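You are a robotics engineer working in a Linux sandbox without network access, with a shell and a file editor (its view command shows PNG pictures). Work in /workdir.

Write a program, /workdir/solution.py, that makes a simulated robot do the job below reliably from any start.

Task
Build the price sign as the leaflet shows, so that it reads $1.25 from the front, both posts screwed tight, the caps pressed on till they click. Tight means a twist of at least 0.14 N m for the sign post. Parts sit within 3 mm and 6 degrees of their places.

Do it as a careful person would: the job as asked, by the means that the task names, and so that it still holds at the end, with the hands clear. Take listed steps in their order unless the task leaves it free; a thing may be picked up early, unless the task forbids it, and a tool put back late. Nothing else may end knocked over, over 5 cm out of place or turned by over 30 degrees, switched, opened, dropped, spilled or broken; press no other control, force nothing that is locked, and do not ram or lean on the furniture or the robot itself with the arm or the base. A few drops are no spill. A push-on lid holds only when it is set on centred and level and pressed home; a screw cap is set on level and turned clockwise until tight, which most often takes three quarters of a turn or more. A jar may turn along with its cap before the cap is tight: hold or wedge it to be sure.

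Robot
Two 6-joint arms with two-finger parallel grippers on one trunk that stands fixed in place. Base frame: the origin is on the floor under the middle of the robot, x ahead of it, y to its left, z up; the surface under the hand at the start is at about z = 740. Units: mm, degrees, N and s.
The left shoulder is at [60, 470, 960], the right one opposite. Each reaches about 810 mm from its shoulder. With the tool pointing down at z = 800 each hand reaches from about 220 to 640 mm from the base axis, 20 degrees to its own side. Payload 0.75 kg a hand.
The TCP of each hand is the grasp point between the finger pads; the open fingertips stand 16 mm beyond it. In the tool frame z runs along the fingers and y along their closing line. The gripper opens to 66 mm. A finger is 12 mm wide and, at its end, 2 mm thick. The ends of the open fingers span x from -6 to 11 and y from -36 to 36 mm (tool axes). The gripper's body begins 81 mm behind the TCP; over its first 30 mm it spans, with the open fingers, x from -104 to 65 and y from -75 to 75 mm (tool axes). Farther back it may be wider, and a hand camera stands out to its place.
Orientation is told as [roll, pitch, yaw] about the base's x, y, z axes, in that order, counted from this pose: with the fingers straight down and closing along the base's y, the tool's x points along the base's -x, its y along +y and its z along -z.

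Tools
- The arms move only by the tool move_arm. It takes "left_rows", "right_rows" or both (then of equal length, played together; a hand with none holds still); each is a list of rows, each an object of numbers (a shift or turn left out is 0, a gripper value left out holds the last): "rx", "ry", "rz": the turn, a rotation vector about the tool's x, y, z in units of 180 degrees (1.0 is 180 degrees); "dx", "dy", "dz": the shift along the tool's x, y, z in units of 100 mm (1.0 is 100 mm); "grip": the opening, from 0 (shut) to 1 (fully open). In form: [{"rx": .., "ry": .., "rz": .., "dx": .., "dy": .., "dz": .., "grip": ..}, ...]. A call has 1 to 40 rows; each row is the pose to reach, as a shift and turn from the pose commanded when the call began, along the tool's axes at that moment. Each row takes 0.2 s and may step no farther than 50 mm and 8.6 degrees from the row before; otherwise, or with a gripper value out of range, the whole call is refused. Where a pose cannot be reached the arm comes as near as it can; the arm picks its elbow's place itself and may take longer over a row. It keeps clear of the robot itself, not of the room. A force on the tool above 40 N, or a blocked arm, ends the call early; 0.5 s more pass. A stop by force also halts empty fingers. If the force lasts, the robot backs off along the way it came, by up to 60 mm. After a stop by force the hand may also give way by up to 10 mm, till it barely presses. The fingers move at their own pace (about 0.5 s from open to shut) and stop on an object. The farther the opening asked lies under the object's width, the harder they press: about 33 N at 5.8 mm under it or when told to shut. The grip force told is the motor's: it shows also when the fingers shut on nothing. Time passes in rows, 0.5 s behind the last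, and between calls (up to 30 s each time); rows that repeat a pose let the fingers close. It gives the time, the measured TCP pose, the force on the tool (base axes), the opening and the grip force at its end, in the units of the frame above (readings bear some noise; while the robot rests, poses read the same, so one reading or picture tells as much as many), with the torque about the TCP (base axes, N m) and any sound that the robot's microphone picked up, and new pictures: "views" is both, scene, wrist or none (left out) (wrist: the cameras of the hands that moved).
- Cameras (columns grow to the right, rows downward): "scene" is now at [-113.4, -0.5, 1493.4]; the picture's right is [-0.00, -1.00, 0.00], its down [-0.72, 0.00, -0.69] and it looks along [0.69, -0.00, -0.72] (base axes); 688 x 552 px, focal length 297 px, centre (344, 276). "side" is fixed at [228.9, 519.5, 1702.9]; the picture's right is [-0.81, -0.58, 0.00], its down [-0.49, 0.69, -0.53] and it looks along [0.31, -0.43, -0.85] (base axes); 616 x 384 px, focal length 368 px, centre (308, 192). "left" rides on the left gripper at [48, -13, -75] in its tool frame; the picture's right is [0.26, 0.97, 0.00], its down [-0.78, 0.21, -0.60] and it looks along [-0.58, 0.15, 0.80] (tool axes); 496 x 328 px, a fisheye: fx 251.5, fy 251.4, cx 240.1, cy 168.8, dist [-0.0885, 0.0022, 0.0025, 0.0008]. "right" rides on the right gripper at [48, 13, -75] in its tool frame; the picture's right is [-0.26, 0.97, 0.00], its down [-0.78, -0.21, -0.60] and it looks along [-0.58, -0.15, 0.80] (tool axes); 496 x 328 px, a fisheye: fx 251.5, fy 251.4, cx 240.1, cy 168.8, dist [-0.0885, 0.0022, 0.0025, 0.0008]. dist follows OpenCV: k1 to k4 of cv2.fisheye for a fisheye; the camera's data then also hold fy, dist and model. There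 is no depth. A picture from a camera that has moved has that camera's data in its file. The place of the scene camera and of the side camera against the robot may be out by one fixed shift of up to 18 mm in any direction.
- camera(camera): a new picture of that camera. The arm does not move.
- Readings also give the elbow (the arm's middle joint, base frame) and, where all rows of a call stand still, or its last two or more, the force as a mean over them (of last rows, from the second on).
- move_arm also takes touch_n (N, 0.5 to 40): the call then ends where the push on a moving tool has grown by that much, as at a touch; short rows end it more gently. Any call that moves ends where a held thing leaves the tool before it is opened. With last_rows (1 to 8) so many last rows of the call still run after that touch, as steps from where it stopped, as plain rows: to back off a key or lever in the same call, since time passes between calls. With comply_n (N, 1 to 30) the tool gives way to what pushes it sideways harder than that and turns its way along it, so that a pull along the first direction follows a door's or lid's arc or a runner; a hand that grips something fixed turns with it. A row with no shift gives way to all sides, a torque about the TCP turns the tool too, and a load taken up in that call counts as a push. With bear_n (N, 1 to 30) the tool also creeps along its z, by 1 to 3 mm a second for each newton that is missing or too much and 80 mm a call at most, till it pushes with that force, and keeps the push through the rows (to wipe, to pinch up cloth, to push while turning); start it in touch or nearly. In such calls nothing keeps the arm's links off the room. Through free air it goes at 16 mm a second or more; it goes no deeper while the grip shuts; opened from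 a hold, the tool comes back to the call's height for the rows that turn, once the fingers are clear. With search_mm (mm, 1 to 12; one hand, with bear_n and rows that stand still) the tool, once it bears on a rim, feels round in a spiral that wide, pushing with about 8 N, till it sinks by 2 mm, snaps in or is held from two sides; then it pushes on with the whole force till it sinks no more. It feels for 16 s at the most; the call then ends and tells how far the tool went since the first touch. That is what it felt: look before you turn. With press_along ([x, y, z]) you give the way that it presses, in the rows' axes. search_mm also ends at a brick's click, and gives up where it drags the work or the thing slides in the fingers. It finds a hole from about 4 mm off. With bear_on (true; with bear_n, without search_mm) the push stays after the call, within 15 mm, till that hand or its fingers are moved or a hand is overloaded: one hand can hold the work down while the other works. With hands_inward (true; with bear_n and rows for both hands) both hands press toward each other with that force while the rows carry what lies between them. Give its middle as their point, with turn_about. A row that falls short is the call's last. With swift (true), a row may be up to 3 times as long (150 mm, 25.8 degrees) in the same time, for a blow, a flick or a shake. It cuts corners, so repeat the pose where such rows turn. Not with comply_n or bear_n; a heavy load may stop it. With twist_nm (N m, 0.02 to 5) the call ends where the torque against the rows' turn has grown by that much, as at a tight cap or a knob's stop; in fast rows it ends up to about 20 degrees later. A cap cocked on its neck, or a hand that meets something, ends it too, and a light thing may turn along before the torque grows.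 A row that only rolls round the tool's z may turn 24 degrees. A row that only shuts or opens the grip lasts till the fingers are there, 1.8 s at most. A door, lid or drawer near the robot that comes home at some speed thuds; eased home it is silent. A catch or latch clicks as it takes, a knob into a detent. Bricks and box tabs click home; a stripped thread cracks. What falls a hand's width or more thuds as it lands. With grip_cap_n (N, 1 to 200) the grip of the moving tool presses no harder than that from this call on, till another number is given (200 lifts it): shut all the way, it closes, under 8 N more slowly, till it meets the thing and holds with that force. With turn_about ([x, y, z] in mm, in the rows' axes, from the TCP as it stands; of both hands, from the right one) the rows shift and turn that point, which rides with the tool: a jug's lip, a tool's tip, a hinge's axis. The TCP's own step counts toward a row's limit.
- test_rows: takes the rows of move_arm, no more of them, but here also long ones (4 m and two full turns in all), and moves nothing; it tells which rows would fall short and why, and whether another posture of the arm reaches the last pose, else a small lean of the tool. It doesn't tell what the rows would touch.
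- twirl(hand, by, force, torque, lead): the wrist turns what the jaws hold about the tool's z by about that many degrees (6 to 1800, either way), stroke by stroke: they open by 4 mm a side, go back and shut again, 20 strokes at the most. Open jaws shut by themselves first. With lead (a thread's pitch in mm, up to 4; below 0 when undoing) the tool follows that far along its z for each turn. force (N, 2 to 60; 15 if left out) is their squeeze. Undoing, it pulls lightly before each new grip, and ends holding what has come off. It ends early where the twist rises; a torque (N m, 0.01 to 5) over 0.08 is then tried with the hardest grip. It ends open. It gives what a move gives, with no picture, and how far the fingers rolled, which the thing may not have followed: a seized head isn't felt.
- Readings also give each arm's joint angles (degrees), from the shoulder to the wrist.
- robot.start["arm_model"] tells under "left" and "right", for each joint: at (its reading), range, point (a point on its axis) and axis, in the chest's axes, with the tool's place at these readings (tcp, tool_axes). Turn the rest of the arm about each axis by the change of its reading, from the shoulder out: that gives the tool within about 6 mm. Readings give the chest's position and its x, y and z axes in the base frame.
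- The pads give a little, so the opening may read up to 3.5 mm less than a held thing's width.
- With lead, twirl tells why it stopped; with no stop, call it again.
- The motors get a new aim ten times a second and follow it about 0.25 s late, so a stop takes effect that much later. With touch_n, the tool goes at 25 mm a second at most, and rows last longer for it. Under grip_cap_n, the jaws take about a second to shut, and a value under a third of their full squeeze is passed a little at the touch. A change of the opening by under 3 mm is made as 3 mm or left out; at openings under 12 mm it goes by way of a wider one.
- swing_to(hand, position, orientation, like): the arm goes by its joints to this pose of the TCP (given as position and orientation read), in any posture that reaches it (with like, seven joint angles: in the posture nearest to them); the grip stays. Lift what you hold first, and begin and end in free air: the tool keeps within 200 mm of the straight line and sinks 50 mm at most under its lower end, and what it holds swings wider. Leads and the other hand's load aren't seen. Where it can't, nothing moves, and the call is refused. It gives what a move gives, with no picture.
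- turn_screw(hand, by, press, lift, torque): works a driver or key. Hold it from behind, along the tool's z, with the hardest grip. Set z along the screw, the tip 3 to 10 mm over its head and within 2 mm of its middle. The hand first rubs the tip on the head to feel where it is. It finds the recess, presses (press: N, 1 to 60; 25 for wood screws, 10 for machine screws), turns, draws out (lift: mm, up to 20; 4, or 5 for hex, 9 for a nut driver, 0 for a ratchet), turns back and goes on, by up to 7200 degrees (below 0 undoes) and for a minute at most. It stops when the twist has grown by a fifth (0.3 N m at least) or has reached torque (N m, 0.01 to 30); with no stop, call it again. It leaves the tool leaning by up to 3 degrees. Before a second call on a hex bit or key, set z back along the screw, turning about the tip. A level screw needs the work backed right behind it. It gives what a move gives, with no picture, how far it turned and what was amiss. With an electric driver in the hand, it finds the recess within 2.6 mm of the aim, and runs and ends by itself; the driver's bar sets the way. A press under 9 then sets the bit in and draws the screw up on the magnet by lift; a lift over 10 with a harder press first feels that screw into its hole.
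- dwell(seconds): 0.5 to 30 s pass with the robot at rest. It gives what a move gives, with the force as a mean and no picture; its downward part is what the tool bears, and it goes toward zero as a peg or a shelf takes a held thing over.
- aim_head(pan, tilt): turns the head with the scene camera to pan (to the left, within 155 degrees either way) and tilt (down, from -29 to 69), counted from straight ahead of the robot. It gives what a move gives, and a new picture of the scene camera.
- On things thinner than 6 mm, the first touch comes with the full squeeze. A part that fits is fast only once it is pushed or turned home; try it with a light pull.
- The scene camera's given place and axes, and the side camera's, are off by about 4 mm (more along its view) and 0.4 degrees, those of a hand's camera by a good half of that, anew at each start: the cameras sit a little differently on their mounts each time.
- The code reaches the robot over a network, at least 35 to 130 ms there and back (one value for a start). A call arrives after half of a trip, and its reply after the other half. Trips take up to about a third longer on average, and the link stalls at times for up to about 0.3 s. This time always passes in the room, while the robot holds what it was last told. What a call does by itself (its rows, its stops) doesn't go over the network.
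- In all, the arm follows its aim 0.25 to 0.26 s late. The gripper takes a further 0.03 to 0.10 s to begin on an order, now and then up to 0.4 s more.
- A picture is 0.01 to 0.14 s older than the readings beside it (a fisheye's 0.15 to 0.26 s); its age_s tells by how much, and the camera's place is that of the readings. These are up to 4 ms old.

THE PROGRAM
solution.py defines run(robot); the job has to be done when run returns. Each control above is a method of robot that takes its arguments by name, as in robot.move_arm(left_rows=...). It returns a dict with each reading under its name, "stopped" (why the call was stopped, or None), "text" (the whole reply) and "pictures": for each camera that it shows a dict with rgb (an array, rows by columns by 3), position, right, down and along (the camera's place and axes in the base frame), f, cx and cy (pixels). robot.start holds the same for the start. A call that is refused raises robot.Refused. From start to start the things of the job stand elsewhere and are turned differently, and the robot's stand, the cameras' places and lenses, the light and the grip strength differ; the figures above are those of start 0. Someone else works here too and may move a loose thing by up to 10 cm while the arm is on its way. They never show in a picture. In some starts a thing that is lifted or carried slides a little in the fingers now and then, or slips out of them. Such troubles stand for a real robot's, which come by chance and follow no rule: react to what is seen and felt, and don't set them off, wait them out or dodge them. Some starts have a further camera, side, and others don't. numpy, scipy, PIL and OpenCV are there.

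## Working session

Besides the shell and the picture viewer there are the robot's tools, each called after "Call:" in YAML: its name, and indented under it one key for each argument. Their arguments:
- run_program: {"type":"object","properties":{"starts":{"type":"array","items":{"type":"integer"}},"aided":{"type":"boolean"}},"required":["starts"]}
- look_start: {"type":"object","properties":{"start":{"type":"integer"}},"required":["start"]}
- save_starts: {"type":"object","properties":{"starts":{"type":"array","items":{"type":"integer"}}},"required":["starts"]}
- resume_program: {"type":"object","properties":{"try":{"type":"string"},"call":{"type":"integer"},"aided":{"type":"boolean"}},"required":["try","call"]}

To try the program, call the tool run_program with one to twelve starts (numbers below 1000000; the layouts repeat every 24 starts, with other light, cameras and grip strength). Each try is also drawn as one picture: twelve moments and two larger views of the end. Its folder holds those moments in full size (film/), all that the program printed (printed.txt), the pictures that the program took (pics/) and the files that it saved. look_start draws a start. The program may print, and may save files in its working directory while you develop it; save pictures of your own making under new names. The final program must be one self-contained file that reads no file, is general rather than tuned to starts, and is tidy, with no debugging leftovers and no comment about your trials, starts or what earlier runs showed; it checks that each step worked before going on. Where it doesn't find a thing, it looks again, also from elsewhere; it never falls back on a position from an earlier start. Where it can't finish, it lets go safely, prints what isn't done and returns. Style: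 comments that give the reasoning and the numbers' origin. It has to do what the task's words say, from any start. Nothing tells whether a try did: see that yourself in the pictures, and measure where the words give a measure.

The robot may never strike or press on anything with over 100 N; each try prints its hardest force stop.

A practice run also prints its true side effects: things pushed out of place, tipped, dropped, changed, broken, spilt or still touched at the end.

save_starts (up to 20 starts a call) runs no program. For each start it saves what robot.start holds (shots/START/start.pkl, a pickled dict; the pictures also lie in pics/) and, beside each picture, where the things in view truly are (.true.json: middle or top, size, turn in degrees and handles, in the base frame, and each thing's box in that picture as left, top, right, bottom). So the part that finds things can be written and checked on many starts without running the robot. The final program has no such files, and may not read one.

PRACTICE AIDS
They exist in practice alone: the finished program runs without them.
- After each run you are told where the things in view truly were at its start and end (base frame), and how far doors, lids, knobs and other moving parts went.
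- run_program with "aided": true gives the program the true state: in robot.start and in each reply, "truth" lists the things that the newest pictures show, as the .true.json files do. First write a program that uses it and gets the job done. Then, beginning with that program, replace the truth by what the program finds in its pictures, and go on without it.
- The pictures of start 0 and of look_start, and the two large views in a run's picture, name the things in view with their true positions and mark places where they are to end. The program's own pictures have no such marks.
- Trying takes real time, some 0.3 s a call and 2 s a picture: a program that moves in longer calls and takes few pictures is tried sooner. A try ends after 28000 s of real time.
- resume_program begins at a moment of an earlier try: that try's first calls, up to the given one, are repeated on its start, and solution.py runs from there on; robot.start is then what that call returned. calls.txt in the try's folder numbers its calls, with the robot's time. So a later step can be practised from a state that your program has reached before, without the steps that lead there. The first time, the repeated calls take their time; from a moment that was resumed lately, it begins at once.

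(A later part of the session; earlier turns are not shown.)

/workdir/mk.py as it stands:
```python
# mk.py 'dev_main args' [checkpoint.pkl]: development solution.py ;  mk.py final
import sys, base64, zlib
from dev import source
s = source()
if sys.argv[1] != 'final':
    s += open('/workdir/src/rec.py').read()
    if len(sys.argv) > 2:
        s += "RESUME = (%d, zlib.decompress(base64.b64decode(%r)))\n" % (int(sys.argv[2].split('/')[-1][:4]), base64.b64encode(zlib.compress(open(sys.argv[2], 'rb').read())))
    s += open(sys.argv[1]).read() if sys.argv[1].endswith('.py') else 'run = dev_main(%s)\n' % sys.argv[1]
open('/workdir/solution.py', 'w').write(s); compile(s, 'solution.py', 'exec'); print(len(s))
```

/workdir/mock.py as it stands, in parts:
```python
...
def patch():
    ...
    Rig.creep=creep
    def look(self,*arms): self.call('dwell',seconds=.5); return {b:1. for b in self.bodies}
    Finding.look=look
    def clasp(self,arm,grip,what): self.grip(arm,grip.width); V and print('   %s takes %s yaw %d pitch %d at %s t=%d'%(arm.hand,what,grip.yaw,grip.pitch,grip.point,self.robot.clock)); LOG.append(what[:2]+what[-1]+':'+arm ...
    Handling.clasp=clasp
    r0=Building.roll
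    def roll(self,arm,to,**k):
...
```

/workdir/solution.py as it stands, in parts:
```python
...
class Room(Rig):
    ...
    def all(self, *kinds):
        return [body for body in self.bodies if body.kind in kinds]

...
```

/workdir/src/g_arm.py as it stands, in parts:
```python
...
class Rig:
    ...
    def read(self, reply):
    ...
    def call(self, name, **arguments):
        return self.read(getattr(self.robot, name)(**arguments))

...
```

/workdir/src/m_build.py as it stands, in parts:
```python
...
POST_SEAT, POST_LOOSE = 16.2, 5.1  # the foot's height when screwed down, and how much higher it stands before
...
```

```bash
cd /workdir && python - <<'E'
s=open('mock.py').read()
s=s.replace("def look(self,*arms): self.call('dwell',seconds=.5); return {b:1. for b in self.bodies}",
"""def look(self,*arms):
        self.call('dwell',seconds=.5)
        for b in self.all('post'):
            if b.parent is self.base: b.place=b.place.copy(); b.place[2,3]=POST_SEAT
        return {b:1. for b in self.bodies}""")
open('mock.py','w').write(s)
E
cat mockall.sh; (time python mock.py 0 1) 2>&1 | tail; cat src/k_site.py
```

```text
(python mock.py $1 0 1 2 3 4 5 6 7 8 9 10 11 > /tmp/a.txt 2>&1 & python mock.py $1 12 13 14 15 16 17 18 19 20 21 22 23 > /tmp/b.txt 2>&1; wait; cat /tmp/a.txt /tmp/b.txt | sed -E 's/(pot:l0 )+/P /; s/(tie:r[0-9]+ |poe:r[0-9]+ )+/T /; s/pot:l45 //g' | cut -c1-250 > /tmp/c.txt; grep -c -v STUCK /tmp/c.txt; grep -E "STUCK|Error" /tmp/c.txt)
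0 cpu 39 t=889 til:l0 std:l0 std:l0 pot:l0 pot:l0 pot:l0 pot:l0 pot:l0 pot:l0 pot:l0 pot:l0 pot:l0 pot:l0 pot:l0 pot:l0 pot:l0 pot:l0 pot:l0 pot:l0 pot:l0 pot:l0 pot:l45 pot:l45 til:l0 grl:r0 tie:r44 tie:r44 poe:r44 tie:r44 tie:r44 grl:l15 cap:l0 cap:l0 hed:l15/-2 fod:l0/0 
1 cpu 52 t=945 pot:l0 std:l35 std:l20 std:l0 pot:l0 pot:l0 pot:l0 pot:l0 pot:l0 pot:l0 pot:l0 pot:l0 pot:l0 pot:l0 pot:l0 pot:l0 pot:l0 pot:l0 pot:l0 pot:l0 pot:l0 pot:l0 pot:l45 pot:l45 til:r0 til:l0 grl:r0 tie:r38 tie:r32 poe:r32 tie:r38 tie:r38 grl:l15 cap:l0 cap:l0 hed:l30/-2 fod:l0/0 

real	1m17.925s
user	1m32.322s
sys	0m0.136s
# ---------------------------------------------------------------------------
# Bringing the base to where both arms can work on it. It is too wide for the fingers,
# so it is slid over the table by its studs.
# ---------------------------------------------------------------------------

# The left arm must stand upright over both studs, and the right one must face the slots.
SITE = (370.0, 135.0, -28.0)
STUDS = np.array([(-STUD_X, STUD_Y), (STUD_X, STUD_Y)])
BASE_HALF = np.array([132.0, 47.5])
FRICTION_RADIUS = 131.0  # the base rubs on its corners; this decides how it swings behind a stud
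SLIDING_FORCE = 9.0
REGRIP_COST, CLEARING_COST = 200.0, 700.0  # in mm of sliding


def on_base(states, points):
    """Where points of the base lie for each of its states (x, y, yaw)."""
    c, s = np.cos(np.radians(states[:, 2:3])), np.sin(np.radians(states[:, 2:3]))
    x, y = np.asarray(points, float).T
    return np.stack([states[:, 0:1] + c * x - s * y, states[:, 1:2] + s * x + c * y], -1)


def from_base(states, points):
    """For each state of the base, how far each point lies from it."""
    c, s = np.cos(np.radians(states[:, 2:3])), np.sin(np.radians(states[:, 2:3]))
    x, y = points[:, 0] - states[:, 0:1], points[:, 1] - states[:, 1:2]
    return np.hypot(np.maximum(np.abs(c * x + s * y) - BASE_HALF[0], 0),
                    np.maximum(np.abs(c * y - s * x) - BASE_HALF[1], 0))


BASE_CORNERS = BASE_HALF * [(1, 1), (1, -1), (-1, -1), (-1, 1)]


def site_reserve(states):
    """By how many mm a state of the base is within what the later steps need."""
    left = 572 - length(on_base(states, STUDS) - SHOULDER["left"][:2]).max(1)
    wrists = on_base(states, [(x, STUD_Y - 141) for x in SLOT_X[::4]])  # the right one's, pitched by 45 degrees
    right = 578 - length(wrists - SHOULDER["right"][:2]).max(1)
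    deck = on_base(states, BASE_CORNERS)[..., 0].min(1) - 200
    return np.min([left, right, deck, 2 * (20 - np.abs(wrap(states[:, 2] - SITE[2])))], 0)


def slides():
    """Short pulls at either stud: the stud, the pull's length, and, in the base's frame,
    the base's step (x, y, yaw) and the force that it takes (x, y)."""
    found = []
    for stud, reach, angle in itertools.product((0, 1), (24.0, 9.0), np.radians(COMPASS)):
        across = np.array([-STUDS[stud, 1], STUDS[stud, 0]])
        pull = reach * np.array([np.cos(angle), np.sin(angle)])
        # Dry friction: the base turns by the pull's moment over the friction radius squared.
        force = np.linalg.solve(np.eye(2) + np.outer(across, across) / FRICTION_RADIUS ** 2, pull)
        yaw = np.degrees(across @ force / FRICTION_RADIUS ** 2)
        found.append((stud, reach, *(STUDS[stud] + pull - rot_z(yaw)[:2, :2] @ STUDS[stud]), yaw,
                      *(SLIDING_FORCE * force / np.hypot(length(force), across @ force / FRICTION_RADIUS))))
    return np.array(found)


SLIDES = slides()


def plan_slide(start, fixed, loose, barred):
    """A* over the base's states. loose lists (points, berth, is tall) of things that can be cleared away;
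    no stud can be taken near the points in barred. Gives the states, the slides between them,
    and the indices of the things in the way."""
    steps, first = SLIDES, np.array([start])
    berths = [min(berth, from_base(first, points).min() - 2) for points, berth, _ in loose]
    wall = min(12, from_base(first, fixed).min() - 2)
    deck = min(205, on_base(first, BASE_CORNERS)[..., 0].min() - 2)
    site = on_base(np.array([SITE]), STUDS)
    nodes = np.zeros((1000000, 9))  # x, y, yaw, stud, things hit (bits), cost, parent, is a goal, last slide
    nodes[0], count = (*start, -1, 0, 0, -1, 0, 0), 1
    cheapest = np.full((100, 100, 72, 2), np.inf)  # for cells of 10 mm and 5 degrees
    waiting, guesses = np.array([0]), np.zeros(1)
    while len(waiting) and count < len(nodes) - 300 * len(steps):
        order = np.argsort(guesses)
        now = min(300, np.sum(guesses <= guesses[order[0]] + 25))
        batch, waiting, guesses = waiting[order[:now]], waiting[order[now:]], guesses[order[now:]]
        if nodes[batch, 7].any():
            way = [nodes[batch[nodes[batch, 7] > 0][0]]]
            while way[0][6] >= 0:
                way.insert(0, nodes[int(way[0][6])])
            way = np.array(way)
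            return way[:, :3], steps[way[1:, 8].astype(int)], [i for i in range(len(loose)) if int(way[-1, 4]) >> i & 1]
        old, step = np.repeat(nodes[batch], len(steps), 0), np.tile(steps, (len(batch), 1))
        new = np.c_[on_base(nodes[batch], steps[:, 2:4]).reshape(-1, 2), old[:, 2] + step[:, 4], step[:, 0], old[:, 4:6],
                    np.repeat(batch, len(steps)), 0 * old[:, 0], np.tile(np.arange(len(steps)), len(batch))]
        held = np.where(step[:, :1] == 0, *on_base(new, STUDS).swapaxes(0, 1))
        reach = np.min([length(held - SHOULDER[hand][:2]) for hand in HANDS], 0)
        # The fingers have to be set anew for another stud, and also where the force takes another line.
        change = 1 - np.abs(np.sum(unit(step[:, 5:]) * unit(steps[old[:, 8].astype(int), 5:]), 1))
        new[:, 5] += (step[:, 1] * (1 + np.maximum(reach - 570, 0) / 60) + 2
                      + REGRIP_COST * np.where(old[:, 3] == step[:, 0], 0.6 * np.sqrt(np.abs(change)), 1))
        cells = np.ravel_multi_index(np.round(new[:, :4] / (10, 10, 5, 1)).astype(int).T, cheapest.shape, "wrap")
        corners = on_base(new, BASE_CORNERS)[..., 0]
        keep = ((new[:, 5] < cheapest.flat[cells] - 10) & (reach < 700) & (held[:, 0] > 245) & (corners.min(1) > deck)
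                & (corners.max(1) < 740))
        for point in barred:
            keep &= (old[:, 3] == step[:, 0]) | (length(held - point) > 60)
        keep[keep] = from_base(new[keep], fixed).min(1) > wall
        new, held, cells = new[keep], held[keep], cells[keep]
        studs, goal, hit = on_base(new, STUDS), site_reserve(new) > 9, new[:, 4].astype(int)
        for i, (points, berth, tall) in enumerate(loose):
            near = from_base(new, points).min(1) < np.where(goal, berth + 6, berths[i])
            if tall:  # in the way of the hand as well
                near |= np.where(goal, length(studs - points.mean(0)).min(1), length(held - points.mean(0))) < 80
            new[:, 5] += CLEARING_COST * (near & (hit >> i & 1 == 0))
            hit |= near.astype(int) << i
        new[:, 4], new[:, 7] = hit, goal
        order = np.argsort(new[:, 5])
        order = order[np.unique(cells[order], return_index=True)[1]]
        order = order[new[order, 5] < cheapest.flat[cells[order]] - 10]
        cheapest.flat[cells[order]] = new[order, 5]
        new, fresh = new[order], count + np.arange(len(order))
        nodes[fresh], count = new, count + len(order)
        # A degree of turn takes about 4 mm of pull.
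        ahead = np.maximum(1.3 * (length(studs[order] - site).max(1) - 25), 4.5 * (np.abs(wrap(new[:, 2] - SITE[2])) - 15))
        waiting, guesses = np.r_[waiting, fresh], np.r_[guesses, new[:, 5] + np.maximum(ahead, 0)]
    raise Stuck("the base has no way to its working place")


def thinned(points, cell=14.0):
    return points[np.unique(np.round(points / cell), axis=0, return_index=True)[1]]


class Siting(Handling):
    def place_base(self, base):
        barred, swept = [], footprint(base)
        for _ in range(30):
            loose = [body for body in self.bodies if body.parent is None and body.kind in GRIPS]
            if any(body.lost for body in (base, *loose)):
                raise Stuck("something is no longer where it was")
            things = [(thinned(footprint(body)), 24 if body.kind == "post" else 14, body.kind == "post") for body in loose]
            start = state_of(base.pose)
            if site_reserve(start[None])[0] > 0:
                return
            fixed = thinned(np.vstack([footprint(body) for body in self.all("rack", "stand")]), 25)
            studs = on_base(start[None], STUDS)[0]
            if barred and all(length(stud - barred).min() < 36 for stud in studs):
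                # Neither stud can be got at, and only the posts are tall enough to be the reason.
                barred = []
                self.clear_away(min(self.all("post"), key=lambda post: length(studs - post.pose[:2, 3]).min()), swept)
                continue
            states, steps, hit = plan_slide(start, fixed, things, barred)
            swept = thinned(on_base(states, base.shape.skin[:, :2]).reshape(-1, 2))
            if hit:
                self.clear_away(min((loose[i] for i in hit), key=lambda body: body.kind != "post"), swept)
            elif not self.pull(base, states, steps):
                barred.append(studs[int(steps[0, 0])])
        raise Stuck("the base does not come to its working place")

    def clear_away(self, part, swept):
        self.relocate(part, swept, (380, 400) if part.kind in ROUND else (300, -20))

    def stud_grip(self, base, places, steps):
        """The (number of steps, arm, grip) that gets the base farthest."""
        options = []
        for arm, yaw, pitch in itertools.product(self.arms.values(), range(0, 360, 15), (0, 20, 35, 48)):
            grip = Grip((*STUDS[int(steps[0, 0])], 25.5 + pitch / 40), yaw, pitch, 9 + pitch / 30, 7.6, 24, pitch / 20)
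            # Pulled along the pads rather than across them, the stud creeps by up to 13 % of the way.
            along = np.abs(steps[:, 5:] @ rot_z(yaw)[:2, 0]) / SLIDING_FORCE
            creep = np.cumsum(steps[:, 1] * 0.13 * np.maximum(along - 0.35, 0.03) / 0.55)
            path = [joints(arm.hand, places[0] @ grip.place)]
            for place in places[1:1 + np.sum(creep < 4)]:
                q = joints(arm.hand, place @ grip.place)
                if min(reserve(q), reserve(path[0])) < 4 or np.abs(q - path[-1]).max() > 45:
                    break
                path.append(q)
            if len(path) > 1:
                options.append((len(path) - grip.cost / 3 - creep[len(path) - 2] / 3 - abs(path[0][5]) / 300, path, arm, grip))
        best = (-99.0, 0, None, None)
        for score, path, arm, grip in sorted(options, key=lambda option: -option[0]):
            if score > best[0] and self.ease_of_taking(arm, base, base.pose, grip) is not None:
                obstacles = self.obstacles(arm, [base], other_arm=False)
                free = np.argmax([self.room(arm, q, obstacles, 12, 8) < 10 for q in path[1:]] + [True])
                if free and score + 1 + free - len(path) > best[0]:
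                    best = (score + 1 + free - len(path), free, arm, grip)
        return best[1:]

    def pull(self, base, states, steps):
        """Slides the base through as many of the states as one grip on a stud allows."""
        other = (steps[:, 0] != steps[0, 0]) | (np.abs(states[1:, 2] - states[0, 2]) > 75)
        steps = steps[:np.argmax(np.r_[other, True])]
        places = [standing(*state) for state in states[:len(steps) + 1]]
        count, arm, grip = self.stud_grip(base, places, steps)
        if arm is None:
            return False
        self.make_room(arm, [joints(arm.hand, place @ grip.place) for place in places[:count + 1]])
        self.close_in(arm, base, grip)
        self.clasp(arm, grip, "stud")
        seat, now = inverse(base.pose) @ arm.pose, base.pose @ inverse(places[0])
        effort, stopped = 1.0, None
        for i in list(range(count)) + [count - 1]:
            goal = now @ places[i + 1] @ seat
            q, force = arm.aim(goal), places[i][:3, :2] @ steps[i, 5:]
            stopped = q is None or self.follow(arm, [q], 70, push=effort * force, free=False)
            if stopped:
                break
            # The force is only known roughly: go by how far the hand is left behind.
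            strain = give(arm.hand, q, force) / np.sqrt(SOFTNESS)
            effort = np.clip(effort + 0.7 * ((q - arm.q) / np.sqrt(SOFTNESS)) @ strain / (strain @ strain), 0.3, 1.8)
        self.relax(arm)
        self.grip(arm, grip.opening)
        self.lay(base, standing(*state_of(arm.pose @ inverse(seat))), 8.0, 6.0)
        self.back_off(arm, 70)
        self.grip(arm, FULL_OPENING)
        self.confirm(base, arm)
        return True
```

```bash
cd /workdir && cat src/rec.py | sed -n 1,146p; python mk.py 'limit=2400,tries=4' && wc -l solution.py; (nohup bash mockall.sh > /tmp/mockall.txt 2>&1 &)
```

```text
# ---- development only ----
import pickle, zlib, time, traceback, os, base64, sys, io
np.set_printoptions(precision=2, suppress=True, linewidth=220)
LOG = open('log.txt', 'w')
def log(*a):
    print(*a, file=LOG); LOG.flush()
class TimeUp(Exception): pass
class Recorder:
    def __init__(s, robot, n=0, limit=1e9):
        s._r = robot; s.start = robot.start; s.Refused = robot.Refused; s.n = n; s.clock = 0; s.truth = {}; s.limit = limit
        s.file = open('log.pk', 'wb'); s.keep('start', {}, robot.start)
    def keep(s, name, kw, r):
        r = dict(r)
        if r.get('pictures'): r['pictures'] = {k: dict(p, rgb=cv2.imencode('.png', np.asarray(p['rgb']), [cv2.IMWRITE_PNG_COMPRESSION, 1])[1]) for k, p in r['pictures'].items()}
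        pickle.dump((name, kw, r, s.n), s.file); s.file.flush()
    def note(s, tag, data): pickle.dump(('note', tag, data, s.n), s.file)
    def __getattr__(s, name):
        f = getattr(s._r, name)
        def g(**kw):
            if s.clock > s.limit: raise TimeUp()
            s.n += 1
            try: r = f(**kw)
            except s.Refused as e: log(f'  #{s.n} REFUSED {name}', str(e)[:300]); s.n -= REFUSED_NOT_COUNTED; raise
            s.keep(name, kw, r); s.clock = r.get('clock', s.clock)
            if name == 'camera':
                for t in r.get('truth') or []: s.truth[t['name'], round(t['centre'][0] / 8), round(t['centre'][1] / 8)] = (s.n, t)
            opts = {k: v for k, v in kw.items() if not k.endswith('_rows') and k not in ('like', 'position', 'orientation', 'seconds', 'camera')}
            known = ('clock', 'left_', 'right_', 'chest', 'head pan', 'truth', 'left joints allow', 'right joints allow', 'taken', 'stops so far')
            extra = ' / '.join(l for l in r['text'].split('\n') if not l.startswith(known))[:500]
            if r.get('stopped') or extra or (opts and name not in ('swing_to', 'aim_head')):
                h = kw.get('hand', 'left' if 'left_rows' in kw else 'right')
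                log(f'  #{s.n} t={s.clock} {name} {h} {opts} -> p{r.get(h + "_position")} F{r.get(h + "_contact_force")} T{r.get(h + "_torque")} w{r.get(h + "_grip_width")} |', extra)
            return r
        return g
REFUSED_NOT_COUNTED = 0
def dev_draw(view, outlines, scale=2, gamma=0.7):
    im = (255 * (view.rgb[..., ::-1] / 255) ** gamma).astype(np.uint8)
    im = cv2.resize(im, None, fx=scale, fy=scale, interpolation=cv2.INTER_CUBIC)
    for o, good in outlines:
        if not len(o.pixels): continue
        ok = (o.weights * (np.abs(o.offsets) < 1.0)).max(1) > 0.15
        for p, g in zip(o.pixels, ok):
            cv2.circle(im, tuple(np.round(((p + .5) * scale - .5) * 16).astype(int)), 11, ((0, 255, 0) if g else (255, 0, 255)) if good else (255, 255, 0), -1, cv2.LINE_AA, 4)
    return im[::-1, ::-1] if view.dist is not None else im
def dev_state(job):
    return dict(arms={h: (a.q.copy(), a.opening, a.pose.copy(), a.camera.pose.copy()) for h, a in job.arms.items()},
                bodies=[(b.kind, b.pose.copy(), b.lost, getattr(b.parent, 'hand', None) or (job.bodies.index(b.parent) if b.parent else None)) for b in job.bodies])
SHORT = {'tile rail': 'Trail', 'grooved rail': 'Grail', 'point tile': 'pt', 'header card': 'head', 'foot card': 'foot'}
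def dev_pickle(job):
    ids = {id(v): ('g', k) for k, v in globals().items() if isinstance(v, type) and v.__module__ == Body.__module__}
    ids.update({id(v): ('s', k) for k, v in SHAPES.items()}); ids[id(job.robot)] = ('r', 0); ids[id(job.views)] = ('v', 0)
    class P(pickle.Pickler):
        def persistent_id(self, o): return ids.get(id(o))
    reply = job.reply; job.reply = {k: v for k, v in reply.items() if k != 'pictures'}
    f = io.BytesIO(); P(f).dump(job); job.reply = reply
    return f.getvalue()
def dev_dump(job, tag):
    os.makedirs('ck', exist_ok=True); r = job.robot
    open(f'ck/{r.n:04d}_{"".join(c if c.isalnum() else "_" for c in tag)}.pkl', 'wb').write(dev_pickle(job))
def dev_load(robot, blob):
    class U(pickle.Unpickler):
        def persistent_load(self, k): return globals()[k[1]] if k[0] == 'g' else SHAPES[k[1]] if k[0] == 's' else robot if k[0] == 'r' else []
    return U(io.BytesIO(blob)).load()
def trace(cls, name, before=None, after=None):
    f = getattr(cls, name)
    def say(mark, self, g, *a, **k):
        try: log(f' {mark}{name} #{self.robot.n} t={self.robot.clock}', g(self, *a, **k))
        except Exception as e: log('trace failed', name, repr(e))
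    def g(self, *a, **k):
        if before: say('>', self, before, *a, **k)
        out = f(self, *a, **k)
        if after: say('<', self, after, out, *a, **k)
        return out
    setattr(cls, name, g)
def truth_of(R, part, far=30):
    c = carry(part.pose, (part.shape.low + part.shape.high) / 2); key = part.kind.split()[-1]
    ts = [(n, t) for n, t in R.robot.truth.values() if length(np.array(t['centre']) - c) < far and t['name'].endswith(key)]
    if not ts: return f'est {c.round(1)}'
    n, t = max(ts, key=lambda x: (x[0], -length(np.array(x[1]['centre']) - c)))
    return f"est {c.round(1)} true@{n} {t['centre']} yaw {t['yaw']} tilt {t['tilt']}"
def f2(v): return '[' + ' '.join('%.2f' % x for x in np.ravel(v)) + ']'
def dev_patch():
    study0, picture0, enter0 = Room.study, Room.picture, Fitting.enter
    def study(self, view, camera):
        t = time.process_time(); r = self.robot; name = getattr(camera.parent, 'hand', 'scene'); n = getattr(view, 'n', r.n)
        if KEEP_BELIEFS: r.note('before', (n, name, zlib.compress(dev_pickle(self), 1)))
        out = study0(self, view, camera)
        log(f'    look #{n} {name[0]}:', ', '.join(f'{SHORT.get(b.kind, b.kind)}{"*" * isinstance(b.parent, Arm)} {m.share:.2f}/{len(m.outline.pixels)} d{length(m.moved[:3]):.1f}' for b, m in out.items()))
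        os.makedirs('dbg', exist_ok=True); cv2.imwrite(f'dbg/{n:04d}_{name}.jpg', dev_draw(view, [(m.outline, m.share >= SEEN) for m in out.values()]))
        r.note('look', (n, name, dev_state(self)))
        return out
    def picture(self, arm):
        v = picture0(self, arm); v.n = self.robot.n; return v
    def enter(self, arm, seat, rim, depth, *a, **k):
        SEAT[:] = [seat]; log(f' >enter #{self.robot.n} t={self.robot.clock}', arm.hand, arm.held.kind, rim, depth)
        try: return enter0(self, arm, seat, rim, depth, *a, **k)
        finally: SEAT.clear()
    Room.study, Room.picture, Fitting.enter = study, picture, enter
    def wrap_it(f, name):
        def g(self, a, *x, **k):
            out = f(self, a, *x, **k)
            if SEAT and a.held: log(f'     {name} #{self.robot.n}', f2(SEAT[0].miss(a.held)), 'sd', f2(np.sqrt(np.diag(self.belief.doubt(a.held, SEAT[0].parent)))[:3]) if name == 'check_hold' else '', 'F', self.reply[a.hand + '_contact_force'], 'w', a.opening)
            return out
        return g
    for name, cls in (('slide', Rig), ('creep', Rig), ('check_hold', Handling)): setattr(cls, name, wrap_it(getattr(cls, name), name))
    trace(Siting, 'pull', lambda R, b, st, sp: (int(sp[0, 0]), st[0], st[-1], len(st)), lambda R, o, b, st, sp: (o, state_of(b.pose)))
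    trace(Finding, 'search', None, lambda R, o, b, v, c: (b.kind, o, truth_of(R, b) if o else ''))
    trace(Finding, 'peer', lambda R, p, *a: p)
    trace(Finding, 'read_tiles', None, lambda R, o, r: {k: (t.place[0, 3].round(), t.place[1, 3].round()) for k, t in o.items()})
    trace(Handling, 'take', lambda R, a, p, g: (a.hand, p.kind, g.point, g.yaw, g.pitch, truth_of(R, p)), lambda R, o, a, p, g: (a.opening, f2(gap(pose(), p.place @ g.place))))
    trace(Handling, 'set_down', lambda R, a, g, p: (a.hand, a.held.kind, state_of(p)))
    trace(Handling, 'clasp', None, lambda R, o, a, g, w: (w, a.opening, R.reply[a.hand + '_grasp_force']))
    trace(Building, 'roll', None, lambda R, o, a, to, **k: (round(to), a.q[5].round(1), o, a.pose[:3, 3], a.opening))
    trace(Building, 'foot_grip', None, lambda R, o, p: (o[0].hand, o[1].yaw, o[1].pitch, truth_of(R, p), dict((k.kind, round(v)) for k, v in R.turned.items() if k is p)))
    trace(Fitting, 'watch', None, lambda R, o, w, t, p: (R.other(w).pose[:3, 3] - p, R.other(w).pose[:3, 2]))
    trace(Fitting, 'is_home', None, lambda R, o, p, s: (p.kind, o, f2(s.miss(p)), truth_of(R, p)))
    trace(Fitting, 'press', lambda R, a, f: (a.hand, f, a.pose[:3, 3], R.reply[a.hand + '_contact_force']), lambda R, o, a, f: (o, a.pose[:3, 3]))
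    trace(Fitting, 'press_on', lambda R, p, x, f: (p.kind, x, f))
    trace(Fitting, 'line_up', None, lambda R, o, *a: round(o, 2))
    trace(Fitting, 'lower', lambda R, a, s, h: h)
    trace(Rig, 'relax', lambda R, a: (a.hand, a.q, 'F', R.reply[a.hand + '_contact_force'], 'T', R.reply[a.hand + '_torque'], 'w', a.opening))
    trace(Rig, 'anchor', lambda R, a: (a.hand, a.q), lambda R, o, a: a.q)
    trace(Job, 'get_clear', lambda R: [(b.kind, b.pose[:3, 3].round()) for b in R.bodies if b.lost])
SEAT, KEEP_BELIEFS, RESUME = [], True, None
def dev_main(limit=1400, tries=3, skip=(), last=None):
    def run(robot):
        global TRIES, print
        TRIES = tries; dev_patch(); r = Recorder(robot, RESUME[0] if RESUME else 0, limit); report = []; say = print
        def print(*a, file=None):
            if file: return say(*a, file=file)
            e = sys.exc_info()[1]; where = ' '.join(f.name for f in traceback.extract_tb(e.__traceback__)[1:] if f.name != 'g') if e else ''
            log(f'!! #{r.n} t={r.clock}', *a, '@', where); report.append(' '.join(map(str, a))[:90])
        try:
            R = dev_load(r, RESUME[1]) if RESUME else Job(r)
            for i, (name, step) in enumerate(R.steps()):
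                if i < getattr(R, 'dev_step', 0) or any(s in name for s in skip): continue
                R.dev_step = i; dev_dump(R, name); log(f'== {name} #{r.n} t={r.clock} cpu={time.process_time():.0f}')
                if not R.attempt(name, step):
                    report.append('FAILED ' + name); log('FAILED', name)
                    if i < 4 or any(a.held for a in R.arms.values()): break
                if last and last in name: break
            log(f'== finish #{r.n} t={r.clock}'); R.finish()
            for b in R.bodies: log('   end', b.kind, f2(gap(R.base.pose, b.pose)), truth_of(R, b))
        except Exception as e: log(traceback.format_exc()); report.append('EXC ' + repr(e)[:100])
        say(f't={r.clock}', '; '.join(report))
    return run
146473
2813 solution.py
```

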